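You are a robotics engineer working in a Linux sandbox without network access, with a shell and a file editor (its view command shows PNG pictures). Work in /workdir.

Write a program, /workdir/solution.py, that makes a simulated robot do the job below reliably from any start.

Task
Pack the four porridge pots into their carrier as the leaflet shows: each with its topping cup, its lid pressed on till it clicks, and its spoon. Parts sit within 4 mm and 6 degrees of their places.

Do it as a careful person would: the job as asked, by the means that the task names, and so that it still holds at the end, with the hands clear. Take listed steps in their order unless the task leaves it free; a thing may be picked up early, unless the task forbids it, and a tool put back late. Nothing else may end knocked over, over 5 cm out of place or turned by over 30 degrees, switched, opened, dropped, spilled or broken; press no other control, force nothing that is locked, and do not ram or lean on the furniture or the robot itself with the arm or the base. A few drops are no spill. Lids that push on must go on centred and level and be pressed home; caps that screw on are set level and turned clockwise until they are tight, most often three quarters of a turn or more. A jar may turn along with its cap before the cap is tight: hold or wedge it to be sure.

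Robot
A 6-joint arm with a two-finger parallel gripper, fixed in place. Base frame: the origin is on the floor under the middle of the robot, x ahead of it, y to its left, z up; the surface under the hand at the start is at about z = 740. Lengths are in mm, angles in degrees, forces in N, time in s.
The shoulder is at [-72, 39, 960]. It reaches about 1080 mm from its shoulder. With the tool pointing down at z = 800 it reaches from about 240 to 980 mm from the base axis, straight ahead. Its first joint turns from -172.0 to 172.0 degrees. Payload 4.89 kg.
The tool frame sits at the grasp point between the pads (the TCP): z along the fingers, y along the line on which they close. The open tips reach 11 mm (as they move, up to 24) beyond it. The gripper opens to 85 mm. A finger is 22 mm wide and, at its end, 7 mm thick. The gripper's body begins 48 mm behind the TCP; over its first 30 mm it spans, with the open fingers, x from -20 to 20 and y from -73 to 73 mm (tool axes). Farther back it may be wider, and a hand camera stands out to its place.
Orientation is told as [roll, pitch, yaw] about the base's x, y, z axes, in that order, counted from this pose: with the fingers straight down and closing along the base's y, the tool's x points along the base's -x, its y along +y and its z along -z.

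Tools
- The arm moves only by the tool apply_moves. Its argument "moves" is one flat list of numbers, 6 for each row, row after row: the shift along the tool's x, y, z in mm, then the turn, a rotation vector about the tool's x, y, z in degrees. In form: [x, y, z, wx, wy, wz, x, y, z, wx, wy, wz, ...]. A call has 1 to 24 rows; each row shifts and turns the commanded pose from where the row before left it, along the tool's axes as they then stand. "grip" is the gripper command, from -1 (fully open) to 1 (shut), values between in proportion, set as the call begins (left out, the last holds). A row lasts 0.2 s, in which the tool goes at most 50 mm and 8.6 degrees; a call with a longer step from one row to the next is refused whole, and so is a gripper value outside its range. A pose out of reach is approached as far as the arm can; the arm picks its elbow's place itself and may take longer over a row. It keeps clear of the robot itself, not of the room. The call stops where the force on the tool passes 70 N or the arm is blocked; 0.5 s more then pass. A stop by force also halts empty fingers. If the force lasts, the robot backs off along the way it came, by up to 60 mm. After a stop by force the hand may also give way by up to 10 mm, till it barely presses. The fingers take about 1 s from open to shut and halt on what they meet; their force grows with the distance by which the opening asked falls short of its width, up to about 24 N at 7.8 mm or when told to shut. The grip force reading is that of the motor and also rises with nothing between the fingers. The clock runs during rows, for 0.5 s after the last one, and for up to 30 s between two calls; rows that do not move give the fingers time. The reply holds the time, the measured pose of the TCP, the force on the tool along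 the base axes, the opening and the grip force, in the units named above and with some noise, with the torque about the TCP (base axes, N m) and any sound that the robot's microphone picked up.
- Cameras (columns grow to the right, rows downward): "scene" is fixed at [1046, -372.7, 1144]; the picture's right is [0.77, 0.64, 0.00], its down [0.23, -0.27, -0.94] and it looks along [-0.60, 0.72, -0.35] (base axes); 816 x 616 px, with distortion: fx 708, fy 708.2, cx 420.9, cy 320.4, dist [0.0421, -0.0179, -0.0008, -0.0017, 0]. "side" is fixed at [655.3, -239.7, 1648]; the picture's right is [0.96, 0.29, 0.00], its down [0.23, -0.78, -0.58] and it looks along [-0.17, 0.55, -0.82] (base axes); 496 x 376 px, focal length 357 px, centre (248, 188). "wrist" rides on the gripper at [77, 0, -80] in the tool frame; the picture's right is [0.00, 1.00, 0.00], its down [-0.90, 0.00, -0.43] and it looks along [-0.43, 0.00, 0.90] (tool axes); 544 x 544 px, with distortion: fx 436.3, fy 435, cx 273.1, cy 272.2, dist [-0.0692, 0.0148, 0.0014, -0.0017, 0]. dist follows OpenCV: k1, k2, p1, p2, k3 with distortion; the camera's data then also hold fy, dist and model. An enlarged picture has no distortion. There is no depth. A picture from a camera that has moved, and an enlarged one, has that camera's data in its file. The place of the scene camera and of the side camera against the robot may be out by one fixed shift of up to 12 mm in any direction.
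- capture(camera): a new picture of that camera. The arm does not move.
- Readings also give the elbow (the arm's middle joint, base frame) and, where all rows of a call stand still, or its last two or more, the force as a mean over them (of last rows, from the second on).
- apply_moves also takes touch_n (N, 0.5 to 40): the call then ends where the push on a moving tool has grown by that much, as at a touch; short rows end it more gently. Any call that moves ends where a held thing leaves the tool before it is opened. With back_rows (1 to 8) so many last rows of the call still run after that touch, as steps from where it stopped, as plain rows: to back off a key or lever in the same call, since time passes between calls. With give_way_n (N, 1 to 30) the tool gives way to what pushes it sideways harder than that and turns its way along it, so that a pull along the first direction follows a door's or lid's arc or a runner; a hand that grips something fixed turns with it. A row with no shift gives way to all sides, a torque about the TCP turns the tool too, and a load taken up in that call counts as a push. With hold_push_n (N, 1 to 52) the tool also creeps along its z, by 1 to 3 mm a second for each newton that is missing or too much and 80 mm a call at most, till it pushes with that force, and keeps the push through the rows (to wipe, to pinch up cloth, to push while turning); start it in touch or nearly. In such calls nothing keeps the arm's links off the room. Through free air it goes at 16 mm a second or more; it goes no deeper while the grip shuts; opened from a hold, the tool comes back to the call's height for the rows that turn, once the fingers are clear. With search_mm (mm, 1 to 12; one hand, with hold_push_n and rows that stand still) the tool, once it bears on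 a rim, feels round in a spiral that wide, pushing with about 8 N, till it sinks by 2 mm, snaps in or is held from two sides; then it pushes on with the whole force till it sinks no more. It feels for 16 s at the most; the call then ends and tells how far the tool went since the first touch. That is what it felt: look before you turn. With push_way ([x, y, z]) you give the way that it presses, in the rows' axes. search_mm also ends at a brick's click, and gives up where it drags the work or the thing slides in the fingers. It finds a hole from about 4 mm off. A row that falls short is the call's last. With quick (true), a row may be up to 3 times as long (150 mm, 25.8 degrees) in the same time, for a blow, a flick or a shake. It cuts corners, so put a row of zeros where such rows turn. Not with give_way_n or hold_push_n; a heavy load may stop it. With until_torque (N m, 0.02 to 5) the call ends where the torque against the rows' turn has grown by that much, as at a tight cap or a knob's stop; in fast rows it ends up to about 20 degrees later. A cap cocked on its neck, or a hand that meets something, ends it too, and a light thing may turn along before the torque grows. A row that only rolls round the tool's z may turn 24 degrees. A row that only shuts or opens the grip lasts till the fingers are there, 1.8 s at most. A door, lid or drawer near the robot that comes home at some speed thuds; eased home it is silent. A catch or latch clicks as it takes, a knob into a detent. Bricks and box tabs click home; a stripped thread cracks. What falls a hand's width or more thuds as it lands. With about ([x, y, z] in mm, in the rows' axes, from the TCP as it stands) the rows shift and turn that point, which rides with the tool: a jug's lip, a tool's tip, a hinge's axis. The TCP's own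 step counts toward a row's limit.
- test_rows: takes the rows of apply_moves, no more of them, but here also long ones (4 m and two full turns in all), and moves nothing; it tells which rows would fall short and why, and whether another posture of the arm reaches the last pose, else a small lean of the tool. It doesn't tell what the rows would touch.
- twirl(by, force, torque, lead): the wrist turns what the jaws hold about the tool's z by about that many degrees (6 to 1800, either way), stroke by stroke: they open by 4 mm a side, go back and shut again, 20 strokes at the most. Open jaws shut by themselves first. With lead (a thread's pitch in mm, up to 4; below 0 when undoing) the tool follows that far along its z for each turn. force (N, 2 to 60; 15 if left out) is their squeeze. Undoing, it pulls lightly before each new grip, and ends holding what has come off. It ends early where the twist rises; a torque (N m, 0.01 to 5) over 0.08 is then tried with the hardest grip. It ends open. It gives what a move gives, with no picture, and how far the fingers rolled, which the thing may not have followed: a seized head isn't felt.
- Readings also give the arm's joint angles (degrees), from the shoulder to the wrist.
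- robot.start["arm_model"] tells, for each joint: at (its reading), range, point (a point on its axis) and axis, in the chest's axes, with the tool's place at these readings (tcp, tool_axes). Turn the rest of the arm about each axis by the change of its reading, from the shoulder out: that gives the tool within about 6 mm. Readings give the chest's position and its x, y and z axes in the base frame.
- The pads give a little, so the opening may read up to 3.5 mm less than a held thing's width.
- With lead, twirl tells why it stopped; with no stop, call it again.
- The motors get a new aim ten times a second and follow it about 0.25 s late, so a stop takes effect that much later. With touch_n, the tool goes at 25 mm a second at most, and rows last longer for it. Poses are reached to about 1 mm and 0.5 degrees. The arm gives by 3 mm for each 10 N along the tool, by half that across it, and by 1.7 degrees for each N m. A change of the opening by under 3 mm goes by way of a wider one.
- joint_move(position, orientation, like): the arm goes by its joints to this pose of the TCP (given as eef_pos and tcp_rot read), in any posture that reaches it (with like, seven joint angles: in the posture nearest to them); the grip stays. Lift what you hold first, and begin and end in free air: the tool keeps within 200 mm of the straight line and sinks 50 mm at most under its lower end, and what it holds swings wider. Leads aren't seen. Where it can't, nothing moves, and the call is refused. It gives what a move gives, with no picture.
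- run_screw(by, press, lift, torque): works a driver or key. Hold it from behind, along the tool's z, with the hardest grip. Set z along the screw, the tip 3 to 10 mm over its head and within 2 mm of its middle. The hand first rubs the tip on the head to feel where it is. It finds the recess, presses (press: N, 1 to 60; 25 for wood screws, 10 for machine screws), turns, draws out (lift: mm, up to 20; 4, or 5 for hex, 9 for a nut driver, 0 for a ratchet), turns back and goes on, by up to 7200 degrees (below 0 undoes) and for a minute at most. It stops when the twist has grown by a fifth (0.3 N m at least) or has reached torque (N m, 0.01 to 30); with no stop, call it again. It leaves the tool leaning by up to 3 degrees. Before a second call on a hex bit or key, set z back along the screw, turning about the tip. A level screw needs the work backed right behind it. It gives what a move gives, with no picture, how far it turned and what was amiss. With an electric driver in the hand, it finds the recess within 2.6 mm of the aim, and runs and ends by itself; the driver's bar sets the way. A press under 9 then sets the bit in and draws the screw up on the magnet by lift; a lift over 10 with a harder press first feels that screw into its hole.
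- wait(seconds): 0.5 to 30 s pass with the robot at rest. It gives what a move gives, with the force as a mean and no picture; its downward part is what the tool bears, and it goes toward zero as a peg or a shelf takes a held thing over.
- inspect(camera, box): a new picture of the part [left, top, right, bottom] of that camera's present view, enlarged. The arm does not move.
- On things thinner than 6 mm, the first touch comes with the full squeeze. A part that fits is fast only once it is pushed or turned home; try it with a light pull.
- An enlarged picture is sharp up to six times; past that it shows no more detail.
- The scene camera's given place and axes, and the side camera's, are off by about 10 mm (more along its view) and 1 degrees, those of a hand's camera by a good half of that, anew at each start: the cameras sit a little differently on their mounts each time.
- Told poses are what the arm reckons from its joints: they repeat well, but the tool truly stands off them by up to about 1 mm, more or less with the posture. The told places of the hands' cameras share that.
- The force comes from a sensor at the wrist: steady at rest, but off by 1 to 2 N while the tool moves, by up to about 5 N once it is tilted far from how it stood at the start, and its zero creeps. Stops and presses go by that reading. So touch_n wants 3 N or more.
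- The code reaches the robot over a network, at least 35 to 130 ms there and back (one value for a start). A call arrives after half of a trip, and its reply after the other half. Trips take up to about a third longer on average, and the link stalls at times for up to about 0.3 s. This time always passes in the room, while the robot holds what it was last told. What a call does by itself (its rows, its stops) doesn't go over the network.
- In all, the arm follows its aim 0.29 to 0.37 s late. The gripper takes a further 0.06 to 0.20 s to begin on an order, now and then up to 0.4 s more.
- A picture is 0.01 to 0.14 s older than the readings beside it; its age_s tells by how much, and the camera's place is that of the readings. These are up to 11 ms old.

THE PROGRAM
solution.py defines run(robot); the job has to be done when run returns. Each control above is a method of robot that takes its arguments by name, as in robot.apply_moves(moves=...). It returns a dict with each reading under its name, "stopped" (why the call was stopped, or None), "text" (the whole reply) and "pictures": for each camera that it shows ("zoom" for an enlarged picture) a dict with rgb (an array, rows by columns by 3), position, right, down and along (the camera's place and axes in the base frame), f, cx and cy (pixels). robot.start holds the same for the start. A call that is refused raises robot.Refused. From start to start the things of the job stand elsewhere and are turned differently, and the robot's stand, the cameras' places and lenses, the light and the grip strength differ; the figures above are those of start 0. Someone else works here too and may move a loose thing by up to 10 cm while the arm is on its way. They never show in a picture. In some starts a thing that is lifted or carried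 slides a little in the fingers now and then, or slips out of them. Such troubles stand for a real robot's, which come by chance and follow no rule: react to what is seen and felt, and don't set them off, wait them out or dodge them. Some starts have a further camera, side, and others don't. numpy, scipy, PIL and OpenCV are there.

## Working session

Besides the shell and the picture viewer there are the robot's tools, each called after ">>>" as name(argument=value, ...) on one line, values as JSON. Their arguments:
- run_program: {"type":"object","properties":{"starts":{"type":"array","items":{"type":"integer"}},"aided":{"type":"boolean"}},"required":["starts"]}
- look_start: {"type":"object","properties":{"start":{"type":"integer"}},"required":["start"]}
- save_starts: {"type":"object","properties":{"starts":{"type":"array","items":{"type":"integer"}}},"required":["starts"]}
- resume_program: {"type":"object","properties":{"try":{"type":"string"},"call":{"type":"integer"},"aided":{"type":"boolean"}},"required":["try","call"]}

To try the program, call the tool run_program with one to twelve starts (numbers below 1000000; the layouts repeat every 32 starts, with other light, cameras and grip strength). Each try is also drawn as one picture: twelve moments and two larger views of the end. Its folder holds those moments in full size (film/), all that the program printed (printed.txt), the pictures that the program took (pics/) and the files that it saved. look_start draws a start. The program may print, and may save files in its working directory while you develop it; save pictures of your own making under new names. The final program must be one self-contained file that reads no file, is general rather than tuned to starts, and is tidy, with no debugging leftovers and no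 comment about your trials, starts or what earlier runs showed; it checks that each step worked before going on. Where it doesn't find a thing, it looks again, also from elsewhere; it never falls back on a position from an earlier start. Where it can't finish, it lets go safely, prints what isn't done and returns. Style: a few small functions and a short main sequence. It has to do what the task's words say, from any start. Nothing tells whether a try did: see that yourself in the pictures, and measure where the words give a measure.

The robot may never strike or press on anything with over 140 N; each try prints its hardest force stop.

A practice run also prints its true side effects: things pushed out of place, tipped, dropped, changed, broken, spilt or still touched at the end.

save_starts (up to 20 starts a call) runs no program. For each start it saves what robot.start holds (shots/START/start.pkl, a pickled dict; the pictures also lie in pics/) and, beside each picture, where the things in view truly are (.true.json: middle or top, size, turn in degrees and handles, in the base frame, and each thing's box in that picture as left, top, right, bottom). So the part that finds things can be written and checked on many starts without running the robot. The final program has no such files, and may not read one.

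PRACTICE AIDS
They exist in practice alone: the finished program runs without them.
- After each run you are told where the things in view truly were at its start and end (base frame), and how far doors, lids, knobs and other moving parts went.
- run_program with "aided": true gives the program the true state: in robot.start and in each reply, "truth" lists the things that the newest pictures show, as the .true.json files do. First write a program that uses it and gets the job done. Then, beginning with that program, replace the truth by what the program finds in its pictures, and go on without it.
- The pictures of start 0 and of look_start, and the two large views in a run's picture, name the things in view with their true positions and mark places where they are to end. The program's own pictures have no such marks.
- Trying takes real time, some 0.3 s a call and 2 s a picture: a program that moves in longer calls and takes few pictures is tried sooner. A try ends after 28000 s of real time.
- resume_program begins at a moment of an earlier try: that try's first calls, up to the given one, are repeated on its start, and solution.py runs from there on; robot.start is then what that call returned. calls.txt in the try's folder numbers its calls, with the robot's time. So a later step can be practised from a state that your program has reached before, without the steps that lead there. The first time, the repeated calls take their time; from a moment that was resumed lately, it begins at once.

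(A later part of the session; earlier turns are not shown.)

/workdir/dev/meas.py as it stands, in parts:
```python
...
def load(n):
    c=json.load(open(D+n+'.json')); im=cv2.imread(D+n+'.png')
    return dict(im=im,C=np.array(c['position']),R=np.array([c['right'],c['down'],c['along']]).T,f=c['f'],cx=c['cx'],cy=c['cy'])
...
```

View /workdir/view/a.png

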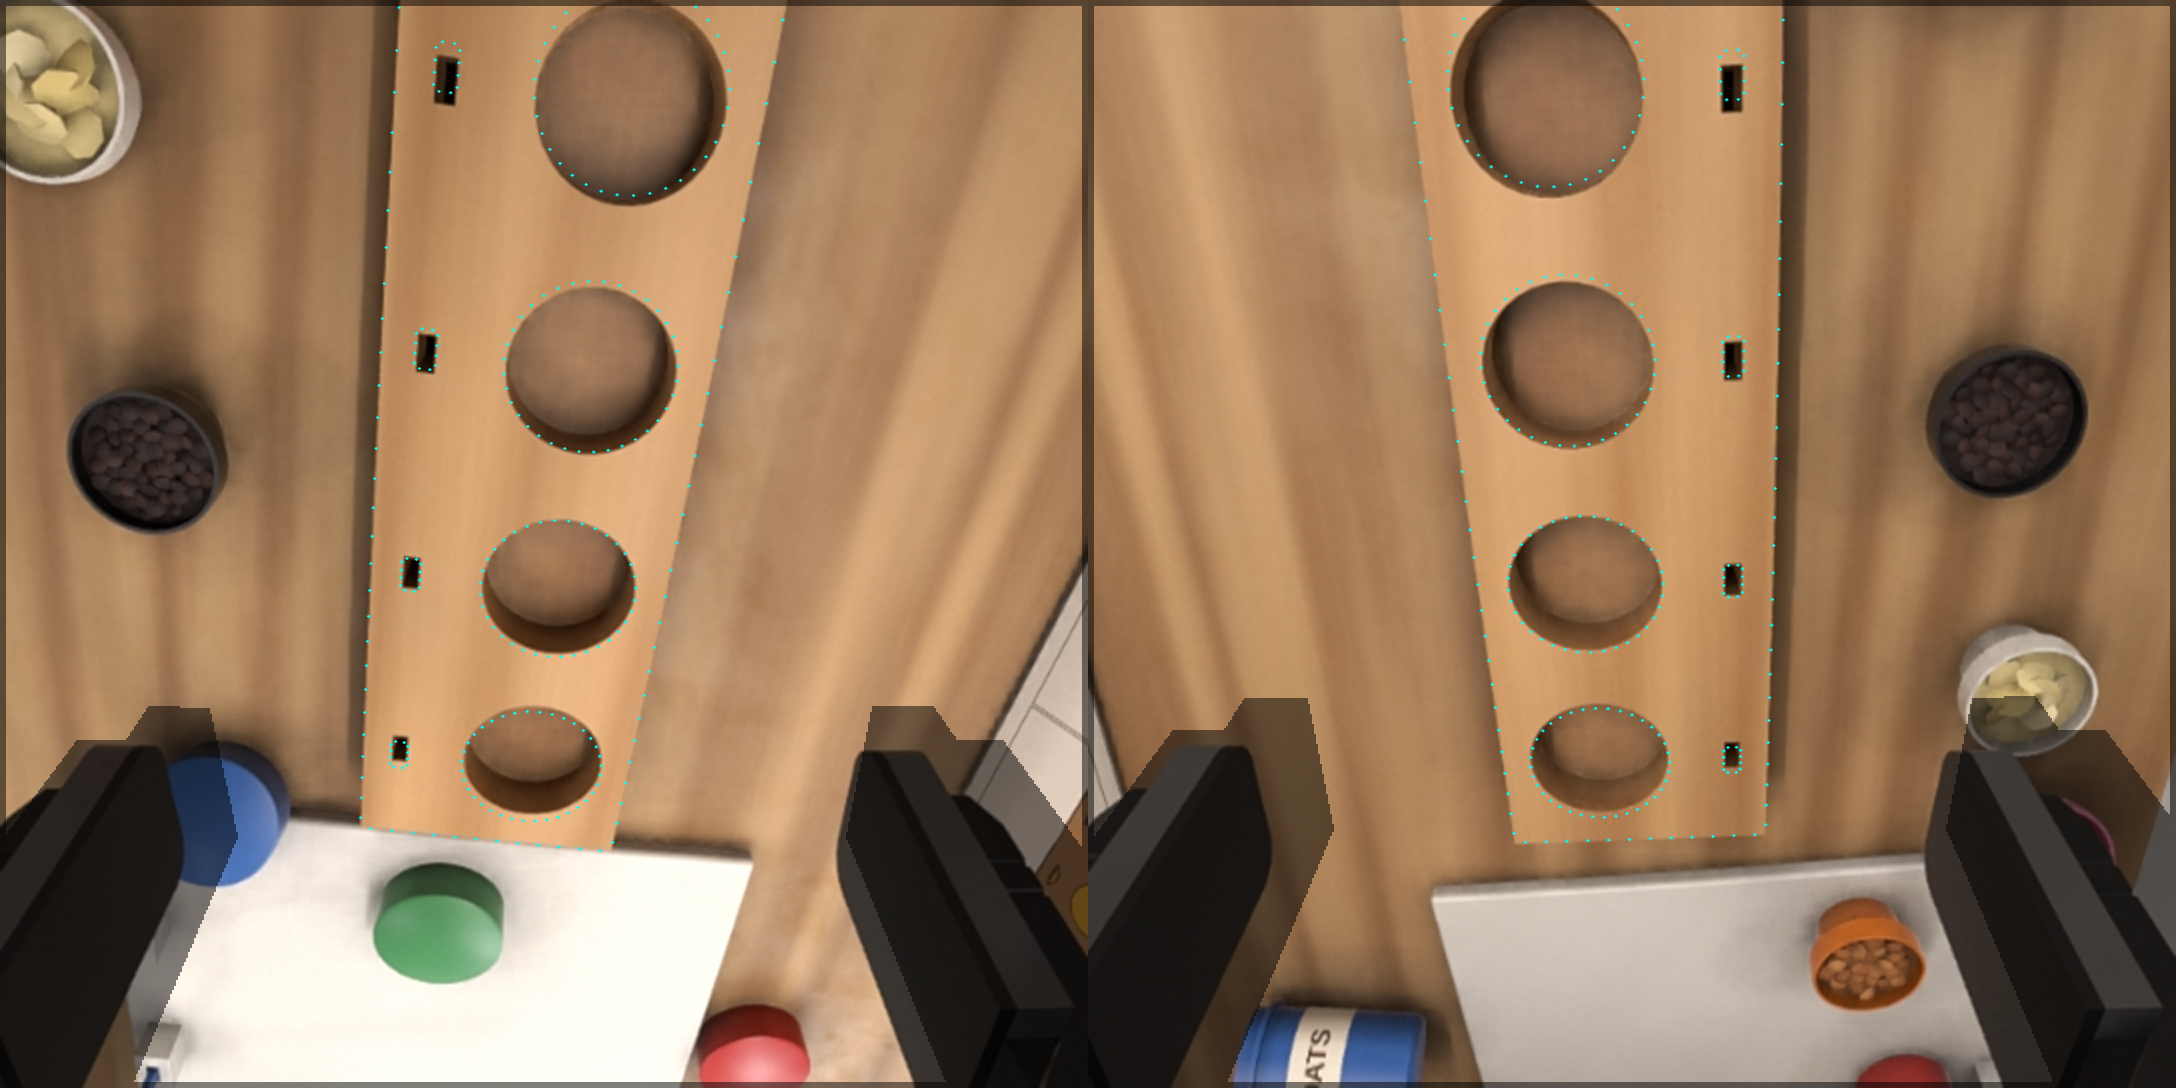

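```bash
cd /workdir && ls -la . src dev && cat src/a_vision.py
```

```text
.:
total 44
drwxr-xr-x  9 agent agent 4096 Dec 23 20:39 .
drwxr-xr-x 22 root  root  4096 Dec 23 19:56 ..
drwxr-xr-x  2 agent agent 4096 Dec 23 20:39 dev
drwxr-xr-x  2 agent agent 4096 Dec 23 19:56 pics
drwxr-xr-x 27 agent agent 4096 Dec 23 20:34 runs
drwxr-xr-x 34 agent agent 4096 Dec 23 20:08 shots
-rw-r--r--  1 agent agent 3444 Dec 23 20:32 solution.py
drwxr-xr-x  2 agent agent 4096 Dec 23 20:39 src
drwxr-xr-x  3 agent agent 4096 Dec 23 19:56 start0
drwxr-xr-x  2 agent agent 4096 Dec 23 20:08 view

dev:
total 40
drwxr-xr-x 2 agent agent 4096 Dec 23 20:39 .
drwxr-xr-x 9 agent agent 4096 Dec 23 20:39 ..
-rw-r--r-- 1 agent agent 2433 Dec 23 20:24 base.py
-rw-r--r-- 1 agent agent 1415 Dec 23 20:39 data.py
-rw-r--r-- 1 agent agent 4882 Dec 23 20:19 meas.py
-rw-r--r-- 1 agent agent  712 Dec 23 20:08 mont.py
-rw-r--r-- 1 agent agent 2063 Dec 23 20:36 stats.py
-rw-r--r-- 1 agent agent 1018 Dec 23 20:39 t1.py
-rw-r--r-- 1 agent agent  818 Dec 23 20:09 truth.py

src:
total 28
drwxr-xr-x 2 agent agent  4096 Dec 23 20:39 .
drwxr-xr-x 9 agent agent  4096 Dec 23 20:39 ..
-rw-r--r-- 1 agent agent 18066 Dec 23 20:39 a_vision.py
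"""Pack four porridge pots, each with topping cup, lid and spoon, into their carrier.

Everything is located by fitting the parts' outlines to pictures from the wrist camera.
Poses are 4 x 4 matrices in the base frame; lengths are in mm, angles in degrees.
"""
from dataclasses import dataclass

import cv2
import numpy as np
from scipy.ndimage import gaussian_filter1d
from scipy.spatial.transform import Rotation

TABLE, TRAY = 740.0, 750.0
X, Y, Z = np.eye(3)


# ---------------------------------------------------------------- geometry

def unit(v):
    return v / np.maximum(np.linalg.norm(v, axis=-1, keepdims=True), 1e-9)


def shift(offset):
    pose = np.eye(4)
    pose[:3, 3] = offset
    return pose


def turn(rotvec):
    pose = np.eye(4)
    pose[:3, :3] = Rotation.from_rotvec(rotvec, degrees=True).as_matrix()
    return pose


def apply(pose, points):
    return points @ pose[:3, :3].T + pose[:3, 3]


def inverse(pose):
    return np.linalg.inv(pose)


def heading(v):
    return np.degrees(np.arctan2(v[1], v[0]))


def angle(a, b):
    return np.degrees(np.arccos(np.clip(unit(a) @ unit(b), -1, 1)))


def line(a, b, count):
    """Points on a segment, each followed by its tangent."""
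    a, b = np.array(a, float), np.array(b, float)
    points = a + (np.arange(count)[:, None] + 0.5) / count * (b - a)
    return np.hstack([points, np.tile(b - a, (count, 1))])


def ellipse(centre, u, v, count):
    t = np.linspace(0, 2 * np.pi, count, endpoint=False)[:, None]
    return np.hstack([centre + np.cos(t) * u + np.sin(t) * v, np.cos(t) * v - np.sin(t) * u])


def rectangle(centre, u, v, counts):
    corners = [centre - u - v, centre + u - v, centre + u + v, centre - u + v]
    return np.vstack([line(corners[k - 1], corners[k], counts[(k + 1) % 2]) for k in range(4)])


def box_corners(low, high):
    return np.stack(np.meshgrid(*zip(low, high)), -1).reshape(-1, 3).astype(float)


# ---------------------------------------------------------------- shapes
# A shape tells its edges as seen from an eye, and what fills a point of its own frame:
# 0 air, 1 material of the part's colour, 2 other material.

class Round:
    """A solid of revolution about z: an outer profile of (z, radius) and a bore."""

    def __init__(self, name, profile, bore, rings, plain=(0, 0), filling=None):
        self.name, self.bore, self.plain, self.filling = name, bore, plain, filling
        self.zs, self.rs = np.array(profile, float).T
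        self.height = self.zs[-1]
        self.centre = Z * self.height / 2
        self.rings = np.vstack([ellipse(Z * z, X * r, Y * r, 44) for z, r in rings])
        self.hull = np.vstack([ellipse(Z * z, X * r, Y * r, 16)[:, :3] for z, r in profile])

    def solid(self, p):
        return np.hypot(p[..., 0], p[..., 1]) < np.interp(p[..., 2], self.zs, self.rs, 0, 0)

    def material(self, p):
        radius, low, high = self.bore
        z, inner = p[..., 2], np.hypot(p[..., 0], p[..., 1]) < radius
        wall = np.where((z > self.plain[0]) & (z < self.plain[1]) & (np.hypot(p[..., 0], p[..., 1]) > radius + 1), 2, 1)
        core = np.where((z > low) & (z < high), 0, np.where(z > 3, self.filling or 1, wall))
        return self.solid(p) * np.where(inner, core, wall)

    def edges(self, eye):
        found = [self.rings]
        for z0, z1, r0, r1 in zip(self.zs, self.zs[1:], self.rs, self.rs[1:]):
            grazing = (r0 + (r1 - r0) * (eye[2] - z0) / max(z1 - z0, 1e-6)) / np.hypot(*eye[:2])
            if z1 - z0 > 5 and abs(grazing) < 1:
                for a in np.arctan2(eye[1], eye[0]) + np.arccos(grazing) * np.array([-1, 1]):
                    out = np.array([np.cos(a), np.sin(a), 0])
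                    found.append(line(out * r0 + Z * z0, out * r1 + Z * z1, int((z1 - z0) / 3.5)))
        return np.vstack(found)


class Spoon:
    """Stands on its handle, wide along x, with the bowl's hollow facing -y."""
    name, height, centre = "spoon", 109.0, Z * 54.5
    hull = np.vstack([box_corners((-5, -2, 0), (5, 2, 75)), box_corners((-12.5, -3, 80), (12.5, 3.5, 109))])
    outline = np.vstack(
        [line((x, y, 0), (x, y, 74), 20) for x in (-5, 5) for y in (-2, 2)]
        + [rectangle(Z * 0.0, X * 5, Y * 2, (4, 2))]
        + [ellipse(np.array([0, y, 91]), X * 12.5 * k, Z * 18 * k, n)
           for y, k, n in ((-3, 1, 36), (-1.8, 1, 36), (1.2, 0.72, 24), (3, 0.3, 10))])

    def solid(self, p):
        x, y, z = np.moveaxis(p, -1, 0)
        bowl = np.hypot(x / 12.5, (z - 91) / 18)
        handle = (abs(x) < 5) & (abs(y) < 2) & (z > 0) & (z < 76)
        return handle | ((bowl < 1) & (y > -3) & (y < np.interp(bowl, (0, 0.3, 0.72, 1), (3.5, 3, 1.2, -1.8))))

    material = solid

    def edges(self, eye):
        return self.outline


class Carrier:
    """Four holes along x, each with a spoon slot on its -y side."""
    name, height, centre = "carrier", 33.0, Z * 16.5
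    holes = np.array([[x, 14.0, 33.0] for x in (-120, -40, 40, 120)])
    slots = np.array([[x, -38.0, 33.0] for x in (-120, -40, 40, 120)])
    hull = box_corners((-160, -52, 0), (160, 52, 33))
    outline = np.vstack([ellipse(hole, X * 27.4, Y * 27.4, 36) for hole in holes]
                        + [rectangle(slot, X * 6.3, Y * 3.3, (4, 2)) for slot in slots]
                        + [rectangle(Z * 33, X * 160, Y * 52, (30, 12))])

    def solid(self, p):
        return (abs(p - self.centre) < (160, 52, 16.3)).all(-1)

    def material(self, p):
        return self.solid(p) * 2

    def edges(self, eye):
        return self.outline


POT = Round("pot", [(0, 24), (2, 26), (74.9, 26), (75, 29), (78, 29), (78.1, 26), (85, 26)], (24, 45, 99),
            [(0, 24), (2, 26), (35, 26), (60, 26), (75, 29), (78, 29), (85, 26), (85, 24)], (35, 60), 2)
CUP_PROFILE = [(0, 19), (17.9, 22.5), (18, 26), (28, 26)]
CUP_RINGS = [(0, 19), (18, 26), (28, 26), (28, 24.4)]
CUP = Round("cup", CUP_PROFILE, (24.4, 22, 99), CUP_RINGS)
LID = Round("lid", [(0, 29.4), (20, 29.4)], (27.5, -1, 17), [(0, 29.4), (0, 27.5), (20, 29.4)])
SPOON, CARRIER = Spoon(), Carrier()


@dataclass(eq=False)
class Thing:
    shape: object
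    colour: str = None
    pose: np.ndarray = None

    @property
    def middle(self):
        return apply(self.pose, self.shape.centre)

    def at(self, pose):
        return Thing(self.shape, self.colour, pose)

    def __str__(self):
        return f"{self.colour} {self.shape.name}"


def tip_length(opening):
    """How far the fingertips reach beyond the TCP."""
    return np.interp(opening, (0, 10, 30, 52, 60, 70, 85), (24.3, 24.5, 23.6, 20.6, 19.1, 16.4, 11))


def finger_boxes(opening):
    """Tip, finger and knuckle of either finger, as opposite corners in the tool frame."""
    tip, half = tip_length(opening), opening / 2
    return [((-x, side * half, tip - back), (x, side * (half + y), tip - front))
            for side in (-1, 1) for x, y, front, back in ((11, 8, 0, 7), (11, 14, 7, 38), (19, 31, 38, 62))]


# ---------------------------------------------------------------- pictures

# Ranges of hue (degrees) and saturation once the picture is white-balanced.
COLOURS = {"red": (-7, 12, 0.40, 2), "yellow": (36.5, 64, 0.47, 2), "green": (90, 175, 0.24, 2),
           "blue": (200, 245, 0.30, 2), "raspberry": (-45, -6, 0.22, 2), "hazelnut": (10, 28, 0.54, 2),
           "banana": (37.5, 64, 0.14, 0.5), "chocolate": (-99, 400, -1, 0.36), "white": (-99, 400, -1, 0.16)}


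def white_balance(pictures):
    """The colour of the trays and walls, which are the commonest pale things."""
    pixels = np.vstack([p["rgb"][::5, ::5].reshape(-1, 3) for p in pictures]).astype(np.float32)
    top = pixels.max(1)
    pixels = pixels[(pixels.min(1) > 0.7 * top) & (top > 90) & (top < 250)]
    tints = pixels / pixels.mean(1, keepdims=True)
    tint = np.median(tints, 0)
    for _ in range(3):
        tint = np.median(tints[np.argsort(abs(tints - tint).max(1))[:len(tints) // 2]], 0)
    return tint


def sample(image, uv):
    flat = np.clip(uv, -9, 9999).reshape(len(uv), -1, 2).astype(np.float32)
    values = cv2.remap(image, flat, None, cv2.INTER_LINEAR, borderMode=cv2.BORDER_CONSTANT)
    return values.reshape(uv.shape[:-1] + image.shape[2:])


class Lens:
    """What all pictures of one camera share: its colour cast and the error of its told place."""

    def __init__(self, tint):
        self.tint, self.error = tint, np.eye(4)


class View:
    def __init__(self, picture, lens, hand=None, opening=None):
        self.rgb, self.lens, self.hand = picture["rgb"], lens, hand
        self.told = shift(picture["position"])
        self.told[:3, :3] = Rotation.from_matrix(np.c_[picture["right"], picture["down"], picture["along"]]).as_matrix()
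        self.focal = np.array([picture["f"], picture.get("fy", picture["f"])])
        self.principal = np.array([picture["cx"], picture["cy"]])
        self.dist = np.array(picture.get("dist", np.zeros(5)), float)
        self.tones = cv2.GaussianBlur(np.log(self.rgb.astype(np.float32) + 30), (0, 0), 0.6)
        self.masks = {}
        self.free = np.zeros(self.rgb.shape[:2], np.float32)
        self.free[3:-3, 3:-3] = 1
        for low, high in finger_boxes(opening) if hand is not None else ():
            self.blank(self.free, apply(hand, box_corners(low, high)))

    @property
    def pose(self):
        return self.told @ self.lens.error

    @property
    def eye(self):
        return self.pose[:3, 3]

    def project(self, points):
        local = apply(inverse(self.pose), points)
        x, y = np.moveaxis(np.clip(local[..., :2] / np.maximum(local[..., 2:], 1), -2, 2), -1, 0)
        k1, k2, p1, p2, k3 = self.dist
        r2 = x * x + y * y
        radial = 1 + r2 * (k1 + r2 * (k2 + r2 * k3))
        bent = [x * radial + 2 * p1 * x * y + p2 * (r2 + 2 * x * x), y * radial + 2 * p2 * x * y + p1 * (r2 + 2 * y * y)]
        return np.stack(bent, -1) * self.focal + self.principal

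    def on_plane(self, uv, z):
        """Where the rays of these pixels meet the level z."""
        flat = ((np.reshape(uv, (-1, 1, 2)) - self.principal) / self.focal).astype(float)
        rays = np.c_[cv2.undistortPoints(flat, np.eye(3), self.dist)[:, 0], np.ones(len(flat))] @ self.pose[:3, :3].T
        return self.eye + rays * (z - self.eye[2]) / np.minimum(rays[:, 2:], -1e-3)

    def pixel_size(self, points):
        return (points - self.eye) @ self.pose[:3, 2] / self.focal[0]

    def sees(self, points):
        return sample(self.free, self.project(points)) > 0.9

    def blank(self, image, points):
        cv2.fillConvexPoly(image, cv2.convexHull(self.project(points).round().astype(np.int32)), 0)

    def mask(self, colour):
        """For each pixel, from 0 to 1, how well it has this colour."""
        if colour not in self.masks:
            balanced = cv2.GaussianBlur(self.rgb / self.lens.tint, (0, 0), 0.9).astype(np.float32)
            hue, saturation, value = cv2.split(cv2.cvtColor(balanced, cv2.COLOR_RGB2HSV))
            if colour == "slot":
                margin = (0.55 - value / (1 + cv2.morphologyEx(value, cv2.MORPH_CLOSE, np.ones((25, 25))))) / 0.1
            else:
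                h0, h1, s0, s1 = COLOURS[colour]
                hue, value = (hue + 60) % 360 - 60, value / np.median(value)
                margin = np.minimum.reduce([(hue - h0) / 3, (h1 - hue) / 3, (saturation - s0) / 0.08,
                                            (s1 - saturation) / 0.08,
                                            {"chocolate": (0.55 - value) / 0.1, "white": (value - 0.6) / 0.1}
                                            .get(colour, (value - 0.15) / 0.1)])
            self.masks[colour] = (np.clip(margin + 0.5, 0, 1) * 255).astype(np.uint8)
        return self.masks[colour]

    def blobs(self, colour, z, smallest, largest, free=None):
        """Middles, on the level z, of the patches of a colour with an area in this range (mm2)."""
        mask = (self.mask(colour) > 127) & ((self.free if free is None else free) > 0)
        _, _, stats, middles = cv2.connectedComponentsWithStats(mask.astype(np.uint8))
        places = self.on_plane(middles[1:], z) if len(middles) > 1 else np.zeros((0, 3))
        areas = stats[1:, cv2.CC_STAT_AREA] * self.pixel_size(places) ** 2
        return places[(areas > smallest) & (areas < largest) & (stats[1:, cv2.CC_STAT_AREA] > 5)]


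# ---------------------------------------------------------------- outline fitting

RAY_STEPS = np.r_[np.arange(-90, -4, 1.6), np.arange(-4, 4, 0.4), np.arange(4, 70, 1.6)].astype(np.float32)


def hidden(points, eye, others):
    """Which of the points lie behind one of the other things."""
    rays, covered = unit(eye - points), np.zeros(len(points), bool)
    for other in others:
        radius = np.linalg.norm(other.shape.hull - other.shape.centre, axis=1).max()
        nearest = ((other.middle - points) * rays).sum(1)
        near = (np.linalg.norm(points + rays * nearest[:, None] - other.middle, axis=1) < radius) & (nearest > -radius)
        if near.any():
            steps = np.maximum(nearest[near, None] + np.linspace(-radius, radius, 40), 2)
            path = points[near, None] + steps[..., None] * rays[near, None]
            covered[near] |= other.shape.solid(apply(inverse(other.pose), path)).any(1)
    return covered


def contour(thing, view, others=()):
    """The thing's visible edge points in its own frame, their normals across the line of sight, and their
    polarity: 1 where the thing's colour lies behind the normal only, -1 ahead of it only, else 0."""
    eye = apply(inverse(thing.pose), view.eye)
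    edges = thing.shape.edges(eye)
    edges = edges[view.sees(apply(thing.pose, edges[:, :3]))]
    if len(edges):
        edges = edges[~hidden(apply(thing.pose, edges[:, :3]), view.eye, others)]
    points, rays = edges[:, :3], unit(edges[:, :3] - eye)
    normals = unit(np.cross(edges[:, 3:], rays))
    depth, painted = [], []
    for side in (-0.45, 0.45):
        path = (points + side * normals)[:, None].astype(np.float32) + rays[:, None].astype(np.float32) * RAY_STEPS[:, None]
        material = thing.shape.material(path)
        first = (material > 0).argmax(1)
        hit = material[np.arange(len(points)), first]
        depth.append(np.where(hit > 0, RAY_STEPS[first], np.inf))
        painted.append((hit == 1).astype(int))
    seen = np.maximum(*depth) > -0.9
    return points[seen], normals[seen], (painted[0] - painted[1])[seen]


def match_edges(view, colour, points, normals, polarity, reach):
    """For each point the way (px) along its normal to the best edge within reach, and that edge's quality."""
    steps = np.arange(-reach - 3, reach + 3.1, 0.5)
    uv = view.project(points[:, None] + (normals * view.pixel_size(points)[:, None])[:, None] * steps[:, None])
    slope = np.linalg.norm(gaussian_filter1d(sample(view.tones, uv), 1.2, axis=1, order=1), axis=2)
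    quality = slope / (slope + 0.015)
    if polarity.any():
        member = sample(view.mask(colour), uv) / 255.0
        drop = polarity[:, None] * (np.roll(member, 5, 1) - np.roll(member, -5, 1))
        quality = quality * np.where(polarity[:, None] == 0, 1, np.clip(0.15 + 1.3 * drop, 0, 1))
    peak = (slope >= np.roll(slope, 1, 1)) & (slope >= np.roll(slope, -1, 1)) & (abs(steps) <= reach)
    quality = quality * peak * (sample(view.free, uv) > 0.9)
    best = (quality * np.exp(-0.5 * (steps / reach) ** 2)).argmax(1).clip(1, len(steps) - 2)
    rows = np.arange(len(points))
    before, top, after = (slope[rows, best + k] for k in (-1, 0, 1))
    between = np.clip((before - after) / np.minimum(before - 2 * top + after, -1e-9) / 2, -0.5, 0.5)
    return steps[best] + between * 0.5, quality[rows, best]


def fit(thing, views, spread, reaches=(10, 6, 4, 2.5, 2), others=(), calibrate=False):
    """Move the thing's pose till its edges lie on those in the views; tells the share that then does.
    spread is the pose's uncertainty: shifts along and turns about the base's axes. With calibrate
    the error of the camera's told place is fitted too."""
    stiffness = np.r_[1 / np.array(spread, float), np.array([0.15] * 3 + [1.0] * 3) if calibrate else []] ** 2
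    moved, support = np.zeros(len(stiffness)), 0.0
    for stage, reach in enumerate(reaches):
        if stage % 2 == 0:
            contours = [(view, *contour(thing, view, others)) for view in views]
        rows, ways, weights, telling = [], [], [], []
        for view, points, normals, polarity in contours:
            use = (polarity != 0) | (reach < 5) | (not polarity.any())
            if use.sum() < 8:
                continue
            points, normals = apply(thing.pose, points[use]), normals[use] @ thing.pose[:3, :3].T
            way, quality = match_edges(view, thing.colour, points, normals, polarity[use], reach)
            pull = normals / view.pixel_size(points)[:, None]
            row = [pull, np.radians(np.cross(points - thing.middle, pull))]
            if calibrate:
                row += [-pull @ view.pose[:3, :3], -np.radians(np.cross(points - view.eye, pull)) @ view.pose[:3, :3]]
            rows.append(np.hstack(row))
            ways.append(way)
            weights.append(quality ** 2)
            telling.append(np.where(polarity[use] != 0, 1, 0.3))
        if not rows:
            return 0.0
        rows, ways, weights, telling = map(np.concatenate, (rows, ways, weights, telling))
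        step = np.zeros(len(stiffness))
        for scale in (0.6, 0.3, 0.2, 0.2):
            weight = weights / (1 + ((ways - rows @ step) / (scale * reach)) ** 2) * 4 / reach ** 2
            step = np.linalg.solve((rows.T * weight) @ rows + np.diag(stiffness), rows.T @ (weight * ways) - stiffness * moved)
        moved += step
        thing.pose = shift(thing.middle + step[:3]) @ turn(step[3:6]) @ shift(-thing.middle) @ thing.pose
        if calibrate:
            views[0].lens.error = views[0].lens.error @ shift(step[6:9]) @ turn(step[9:])
        good = np.minimum(np.sqrt(weights) * 1.5, 1) * np.exp(-0.5 * ((ways - rows @ step) / 0.9) ** 2)
        support = good @ telling / (telling.sum() + 10)
    return support
```

```bash
cd /workdir && cat dev/data.py dev/t1.py dev/base.py dev/truth.py dev/mont.py && cat solution.py
```

```text
import pickle,glob,sys,numpy as np,cv2
sys.path.insert(0,'/workdir/dev')
from mont import mont
def load_src(*names):
    import types
    m=types.ModuleType('sol'); sys.modules['sol']=m
    exec(compile('\n'.join(open(f'/workdir/src/{n}.py').read() for n in names),'sol','exec'),m.__dict__); return m
def hand_of(S,r):
    p=S.shift(r['eef_pos']); p[:3,:3]=S.Rotation.from_euler('xyz',r['tcp_rot'],degrees=True).as_matrix()@np.diag([-1.,1,-1]); return p
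def survey(S,f):
    st,out=pickle.load(open(f,'rb'))
    lens=S.Lens(S.white_balance([o['pic'] for o in out]))
    T=list(st['truth'])
    for o in out:
        for t in o['truth']:
            if not any(u['name']==t['name'] and np.linalg.norm(np.array(u['centre'])-t['centre'])<5 for u in T): T.append(t)
    return st,T,[S.View(o['pic'],lens,hand_of(S,o['move']),o['move']['width']) for o in out]
def draw(S,view,things,k=2,box=None):
    im=cv2.resize(view.rgb[...,::-1].copy(),None,fx=k,fy=k,interpolation=cv2.INTER_CUBIC)
    im[cv2.resize(view.free,None,fx=k,fy=k)<.5]//=2
    for t in things:
        if t.pose is None: continue
        P,N,pol=S.contour(t,view,[o for o in things if o is not t and o.pose is not None])
        if not len(P): continue
        for (u,v),p in zip(view.project(S.apply(t.pose,P)),pol):
            cv2.circle(im,(int((u+.5)*k*16-8),int((v+.5)*k*16-8)),14,(255,0,255) if p else (255,255,0),-1,cv2.LINE_AA,4)
    return im
from data import *
import time
S=load_src('a_vision'); np.set_printoptions(suppress=True,precision=2,linewidth=200)
from scipy.optimize import least_squares
for f in sorted(glob.glob('/workdir/runs/009_*/data.pkl')):
    st,T,V=survey(S,f); t=[t for t in T if 'carrier' in t['name']][0]
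    c=S.Thing(S.CARRIER,None,S.shift([*t['centre'][:2],740])@S.turn(S.Z*t['yaw']))
    t0=time.time()
    s0=S.fit(c,V[-2:],[20,20,.01,.01,.01,5],(24,16,12,8,6,4),calibrate=True)
    s=S.fit(c,V,[20,20,.01,.01,.01,5],(6,4,3,2,2),calibrate=True)
    e=V[0].lens.error
    # per view check
    pv=[]
    for v in V:
        d=c.at(c.pose); q=S.fit(d,[v],[20,20,.01,.01,.01,5],(3,2))
        if q>.6: pv.append(np.linalg.norm(d.middle-c.middle))
    print(f[18:25],'%.2f %.2f'%(s0,s),c.middle[:2]-t['centre'][:2],'%.2f'%(S.heading(c.pose[:3,0])-t['yaw']),e[:3,3],S.Rotation.from_matrix(e[:3,:3]).as_rotvec(degrees=True),'%.1fs'%(time.time()-t0),np.array(pv))
cv2.imwrite('/workdir/view/a.png',mont([draw(S,v,[c]) for v in V[-2:]],2))
import numpy as np, cv2, pickle
from scipy.spatial.transform import Rotation as Rot
R0=np.diag([-1.,1,-1])
KNOWN={'time_s','eef_pos','tcp_rot','ft_force','torque','width','gripper_force','joint angles','elbow','chest position','chest axes',"joints allow a turn about the tool's z of",'mean force'}
def log(*a):
    print(*a,file=open('log.txt','a'))
def pose(r):
    return np.array(r['eef_pos'],float), Rot.from_euler('xyz',r['tcp_rot'],degrees=True).as_matrix()@R0
def down(yaw,pitch=0):
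    return Rot.from_euler('z',yaw,degrees=True).as_matrix()@Rot.from_euler('y',pitch,degrees=True).as_matrix()@R0
def show(tag,r):
    log(tag,*[r.get(k) for k in ('time_s','eef_pos','tcp_rot','ft_force','torque','width','gripper_force')],[l[:150] for l in r['text'].split('\n') if l.split(':')[0] not in KNOWN and 'as much as was asked' not in l],'T' if r['stopped'] else '')
class Arm:
    def __init__(s,robot):
        s.robot=robot; s.r=robot.start; s.p,s.R=pose(s.r)
    def rows(s,p,R,step=45,turn=8):
        rv=Rot.from_matrix(s.R.T@R).as_rotvec()
        n=max(1,int(np.ceil(max(np.linalg.norm(p-s.p)/step,np.degrees(np.linalg.norm(rv))/turn))))
        out=[];Rk=s.R
        for k in range(n):
            out.append(list(Rk.T@(p-s.p)/n)+list(np.degrees(rv)/n)); Rk=Rk@Rot.from_rotvec(rv/n).as_matrix()
        return out
    def go(s,p,R=None,step=45,turn=8,still=0,tag=None,**kw):
        p=np.array(p,float); R=s.R if R is None else R
        rows=s.rows(p,R,step,turn)+[[0]*6]*still
        for i in range(0,len(rows),24):
            s.r=s.robot.apply_moves(moves=[float(v) for r in rows[i:i+24] for v in r],**kw)
            if s.r['stopped']: break
        if s.r['stopped'] or 'hold_push_n' in kw:
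            m=pose(s.r)[0]; d=p-s.p
            d=d/np.linalg.norm(d) if np.linalg.norm(d)>1e-6 else R[:,2]
            s.p=s.p+d*((m-s.p)@d)
        else: s.p=p
        s.R=R
        if tag or s.r['stopped']: show(f'{tag} {np.round(p,1)}',s.r)
        return s.r
    def grip(s,w,tag=None):
        return s.go(s.p,grip=float(np.clip(1-2*w/85,-1,1)),tag=tag)
def proj(c,P):
    d=np.asarray(P)-c['position']; z=d@c['along']
    return np.array([c['cx']+c['f']*(d@c['right'])/z,c['cy']+c['f']*(d@c['down'])/z])
def zoom(robot,c,name,P,half,asp=1):
    u,v=proj(c,P); h=half*c['f']/((np.asarray(P)-c['position'])@c['along'])
    return robot.inspect(camera=name,box=[max(0,int(u-h*asp)),max(0,int(v-h)),int(u+h*asp),int(v+h)])
import json,glob,pickle
def truth(s):
    out=[]
    for f in glob.glob(f'/workdir/shots/{s}/pics/*.true.json'):
        for t in json.load(open(f))['things']:
            if not any(o['name']==t['name'] and o['centre']==t['centre'] for o in out): out.append(t)
    return out
if __name__=='__main__':
  for s in range(32):
    T=truth(s); st=pickle.load(open(f'/workdir/shots/{s}/start.pkl','rb'))
    c=[t for t in T if t['name']=='pot carrier'][0]
    print(s,len(T),list(st['pictures']),'eef',st['eef_pos'],st['tcp_rot'],'car',c['centre'],c['yaw'],c['size'],'chest',st['chest position'])
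    print('     ',[(t['name'],t['centre'],t['tilt']) for t in T if t['tilt']>1], set(t['name'] for t in T)-{'pot carrier','porridge pot','porridge spoon','pot lid','banana cup','raspberry cup','chocolate cup','hazelnut cup'})
import sys, cv2, numpy as np
def mont(ims, cols, w=None):
    if w: ims=[cv2.resize(i,(w,int(i.shape[0]*w/i.shape[1])),interpolation=cv2.INTER_AREA if w<i.shape[1] else cv2.INTER_CUBIC) for i in ims]
    H=max(i.shape[0] for i in ims); W=max(i.shape[1] for i in ims)
    rows=(len(ims)+cols-1)//cols
    o=np.zeros((rows*H,cols*W,3),np.uint8)
    for k,i in enumerate(ims):
        o[k//cols*H:k//cols*H+i.shape[0],k%cols*W:k%cols*W+i.shape[1]]=i
    return o
if __name__=='__main__':
    out,cols,w=sys.argv[1],int(sys.argv[2]),int(sys.argv[3])
    ims=[]
    for f in sys.argv[4:]:
        i=cv2.imread(f); cv2.putText(i,f[-34:],(4,16),0,0.5,(0,255,255),1); ims.append(i)
    cv2.imwrite(out,mont(ims,cols,w))
import numpy as np, cv2, pickle
from scipy.spatial.transform import Rotation as Rot
R0=np.diag([-1.,1,-1])
KNOWN={'time_s','eef_pos','tcp_rot','ft_force','torque','width','gripper_force','joint angles','elbow','chest position','chest axes',"joints allow a turn about the tool's z of",'mean force'}
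def log(*a):
    print(*a,file=open('log.txt','a'))
def pose(r):
    return np.array(r['eef_pos'],float), Rot.from_euler('xyz',r['tcp_rot'],degrees=True).as_matrix()@R0
def down(yaw,pitch=0):
    return Rot.from_euler('z',yaw,degrees=True).as_matrix()@Rot.from_euler('y',pitch,degrees=True).as_matrix()@R0
def show(tag,r):
    log(tag,*[r.get(k) for k in ('time_s','eef_pos','tcp_rot','ft_force','torque','width','gripper_force')],[l[:150] for l in r['text'].split('\n') if l.split(':')[0] not in KNOWN and 'as much as was asked' not in l],'T' if r['stopped'] else '')
class Arm:
    def __init__(s,robot):
        s.robot=robot; s.r=robot.start; s.p,s.R=pose(s.r)
    def rows(s,p,R,step=45,turn=8):
        rv=Rot.from_matrix(s.R.T@R).as_rotvec()
        n=max(1,int(np.ceil(max(np.linalg.norm(p-s.p)/step,np.degrees(np.linalg.norm(rv))/turn))))
        out=[];Rk=s.R
        for k in range(n):
            out.append(list(Rk.T@(p-s.p)/n)+list(np.degrees(rv)/n)); Rk=Rk@Rot.from_rotvec(rv/n).as_matrix()
        return out
    def go(s,p,R=None,step=45,turn=8,still=0,tag=None,**kw):
        p=np.array(p,float); R=s.R if R is None else R
        rows=s.rows(p,R,step,turn)+[[0]*6]*still
        for i in range(0,len(rows),24):
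            s.r=s.robot.apply_moves(moves=[float(v) for r in rows[i:i+24] for v in r],**kw)
            if s.r['stopped']: break
        if s.r['stopped'] or 'hold_push_n' in kw:
            m=pose(s.r)[0]; d=p-s.p
            d=d/np.linalg.norm(d) if np.linalg.norm(d)>1e-6 else R[:,2]
            s.p=s.p+d*((m-s.p)@d)
        else: s.p=p
        s.R=R
        if tag or s.r['stopped']: show(f'{tag} {np.round(p,1)}',s.r)
        return s.r
    def grip(s,w,tag=None):
        return s.go(s.p,grip=float(np.clip(1-2*w/85,-1,1)),tag=tag)
def proj(c,P):
    d=np.asarray(P)-c['position']; z=d@c['along']
    return np.array([c['cx']+c['f']*(d@c['right'])/z,c['cy']+c['f']*(d@c['down'])/z])
def zoom(robot,c,name,P,half,asp=1):
    u,v=proj(c,P); h=half*c['f']/((np.asarray(P)-c['position'])@c['along'])
    return robot.inspect(camera=name,box=[max(0,int(u-h*asp)),max(0,int(v-h)),int(u+h*asp),int(v+h)])
def run(robot):
    a=Arm(robot); T=robot.start['truth']; b=np.array([60,0.]); out=[]
    az=lambda p:np.degrees(np.arctan2(p[1]-b[1],p[0]-b[0]))
    A=[az(t['centre']) for t in T]; mid=(min(A)+max(A))/2+np.random.uniform(-5,5)
    K=np.array([t for t in T if t['name']=='pot carrier'][0]['centre'])
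    def shot(p,yaw):
        a.go([p[0],p[1],p[2]],down(yaw),still=1); r=robot.capture(camera='wrist')
        out.append(dict(pic=r['pictures']['wrist'],truth=r['truth'],move={k:v for k,v in a.r.items() if k not in('pictures','truth')},keys=list(r),text=r['text'][:300]))
    s=1 if az(robot.start['eef_pos'])<mid else -1
    for r,ds in((470,np.linspace(-42,42,4)*s),(730,-np.linspace(-45,45,6)*s)):
        for d in ds:
            t=np.radians(mid+d); shot([60+r*np.cos(t),r*np.sin(t),1060],mid+d)
    for d in(-85,85):
        a.go([K[0],K[1],1000],down(az(K)))
        t=np.radians(az(K)+d); shot([K[0]-30*np.cos(t),K[1]-30*np.sin(t),970],az(K)+d)
    pickle.dump((robot.start,out),open('data.pkl','wb'))
```

```bash
cd /workdir/dev && python3 t1.py; python3 - <<'E'
import pickle
st,out=pickle.load(open('/workdir/runs/009_start32/data.pkl','rb'))
for t in st['truth']: print(t)
E
```

```text
start32 0.68 0.55 [ 1.06 -0.98] -0.13 [ 2.22  4.97 -9.17] [1.18 0.57 0.24] 0.1s [0.04 0.02]
start33 0.67 0.63 [ 1.08 -0.32] 0.43 [ 1.47  6.12 22.53] [-0.4  -0.12  0.5 ] 0.1s []
start34 0.68 0.61 [-0.06 -0.62] -0.23 [ 5.61 -0.91 -2.84] [ 0.08  0.65 -0.11] 0.1s []
start37 0.63 0.63 [-0.61 -0.84] 0.03 [-0.86 -0.52 -2.45] [-0.86  0.37 -0.32] 0.1s [0.41 0.14]
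start39 0.71 0.65 [-0.37  0.44] -0.37 [-2.26 -4.05  0.75] [ 0.09 -0.75 -0.34] 0.1s [0.44]
start40 0.63 0.59 [0.87 0.49] -0.11 [-5.32 -0.15 -1.85] [ 0.57 -0.38 -0.17] 0.1s []
start41 0.66 0.51 [-1.41  1.42] -0.08 [ 1.78 -4.02  7.31] [-0.36  0.21  0.22] 0.1s []
start42 0.72 0.54 [0.1  0.61] -0.06 [  4.67   2.92 -21.87] [-0.06 -0.01  0.5 ] 0.1s [0.32]
start43 0.63 0.62 [-0.14  0.26] -0.53 [-1.04 -4.98  6.99] [-0.07 -0.13 -0.1 ] 0.1s []
start44 0.69 0.61 [ 0.2  -0.03] -0.05 [-0.64  0.12 -1.21] [-0.07  0.28  0.37] 0.1s [0.19]
start47 0.63 0.59 [0.06 1.26] 0.06 [1.61 9.71 5.39] [-0.25 -0.44 -0.22] 0.1s []
start48 0.62 0.62 [0.1  1.42] -0.01 [ 4.71 -1.91  6.44] [-0.07  0.22 -0.57] 0.1s [0.19]
{'name': 'pot carrier', 'centre': [468.0, 471.0, 756.0], 'size': [320.0, 104.0, 33.0], 'yaw': -141.0, 'tilt': 0, 'foot_top_z': [740.0, 773.0]}
{'name': 'porridge pot', 'centre': [411.0, 818.0, 782.0], 'size': [58.0, 58.0, 85.0], 'yaw': -1.0, 'tilt': 0, 'foot_top_z': [740.0, 825.0]}
{'name': 'hazelnut cup', 'centre': [193.0, 484.0, 754.0], 'size': [52.0, 52.0, 28.0], 'yaw': -139.0, 'tilt': 0, 'foot_top_z': [740.0, 768.0]}
{'name': 'porridge spoon', 'centre': [252.0, 517.0, 804.0], 'size': [25.0, 6.0, 109.0], 'yaw': -46.0, 'tilt': 0, 'foot_top_z': [750.0, 859.0]}
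{'name': 'porridge pot', 'centre': [283.0, 821.0, 782.0], 'size': [58.0, 58.0, 85.0], 'yaw': -155.0, 'tilt': 0, 'foot_top_z': [740.0, 825.0]}
{'name': 'chocolate cup', 'centre': [619.0, 330.0, 754.0], 'size': [52.0, 52.0, 28.0], 'yaw': -138.0, 'tilt': 0, 'foot_top_z': [740.0, 768.0]}
{'name': 'porridge spoon', 'centre': [183.0, 589.0, 804.0], 'size': [25.0, 6.0, 109.0], 'yaw': -46.0, 'tilt': 0, 'foot_top_z': [750.0, 859.0]}
{'name': 'porridge pot', 'centre': [179.0, 673.0, 792.0], 'size': [58.0, 58.0, 85.0], 'yaw': -141.0, 'tilt': 0, 'foot_top_z': [750.0, 835.0]}
{'name': 'raspberry cup', 'centre': [105.0, 566.0, 754.0], 'size': [52.0, 52.0, 28.0], 'yaw': -164.0, 'tilt': 0, 'foot_top_z': [740.0, 768.0]}
{'name': 'porridge spoon', 'centre': [606.0, 143.0, 804.0], 'size': [25.0, 6.0, 109.0], 'yaw': -48.0, 'tilt': 0, 'foot_top_z': [750.0, 859.0]}
{'name': 'porridge pot', 'centre': [359.0, 661.0, 792.0], 'size': [58.0, 58.0, 85.0], 'yaw': -136.0, 'tilt': 0, 'foot_top_z': [750.0, 835.0]}
{'name': 'banana cup', 'centre': [449.0, 243.0, 754.0], 'size': [52.0, 52.0, 28.0], 'yaw': -139.0, 'tilt': 0, 'foot_top_z': [740.0, 768.0]}
{'name': 'porridge spoon', 'centre': [672.0, 68.0, 804.0], 'size': [25.0, 6.0, 109.0], 'yaw': -48.0, 'tilt': 0, 'foot_top_z': [750.0, 859.0]}
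{'name': 'pot lid', 'centre': [577.0, 248.0, 750.0], 'size': [59.0, 59.0, 20.0], 'yaw': 70.0, 'tilt': 0, 'foot_top_z': [740.0, 760.0]}
{'name': 'pot lid', 'centre': [779.0, 42.0, 756.0], 'size': [59.0, 59.0, 20.0], 'yaw': -120.0, 'tilt': 12, 'foot_top_z': [738.0, 773.0]}
{'name': 'pot lid', 'centre': [777.0, 250.0, 760.0], 'size': [59.0, 59.0, 20.0], 'yaw': 55.0, 'tilt': 0, 'foot_top_z': [750.0, 770.0]}
```

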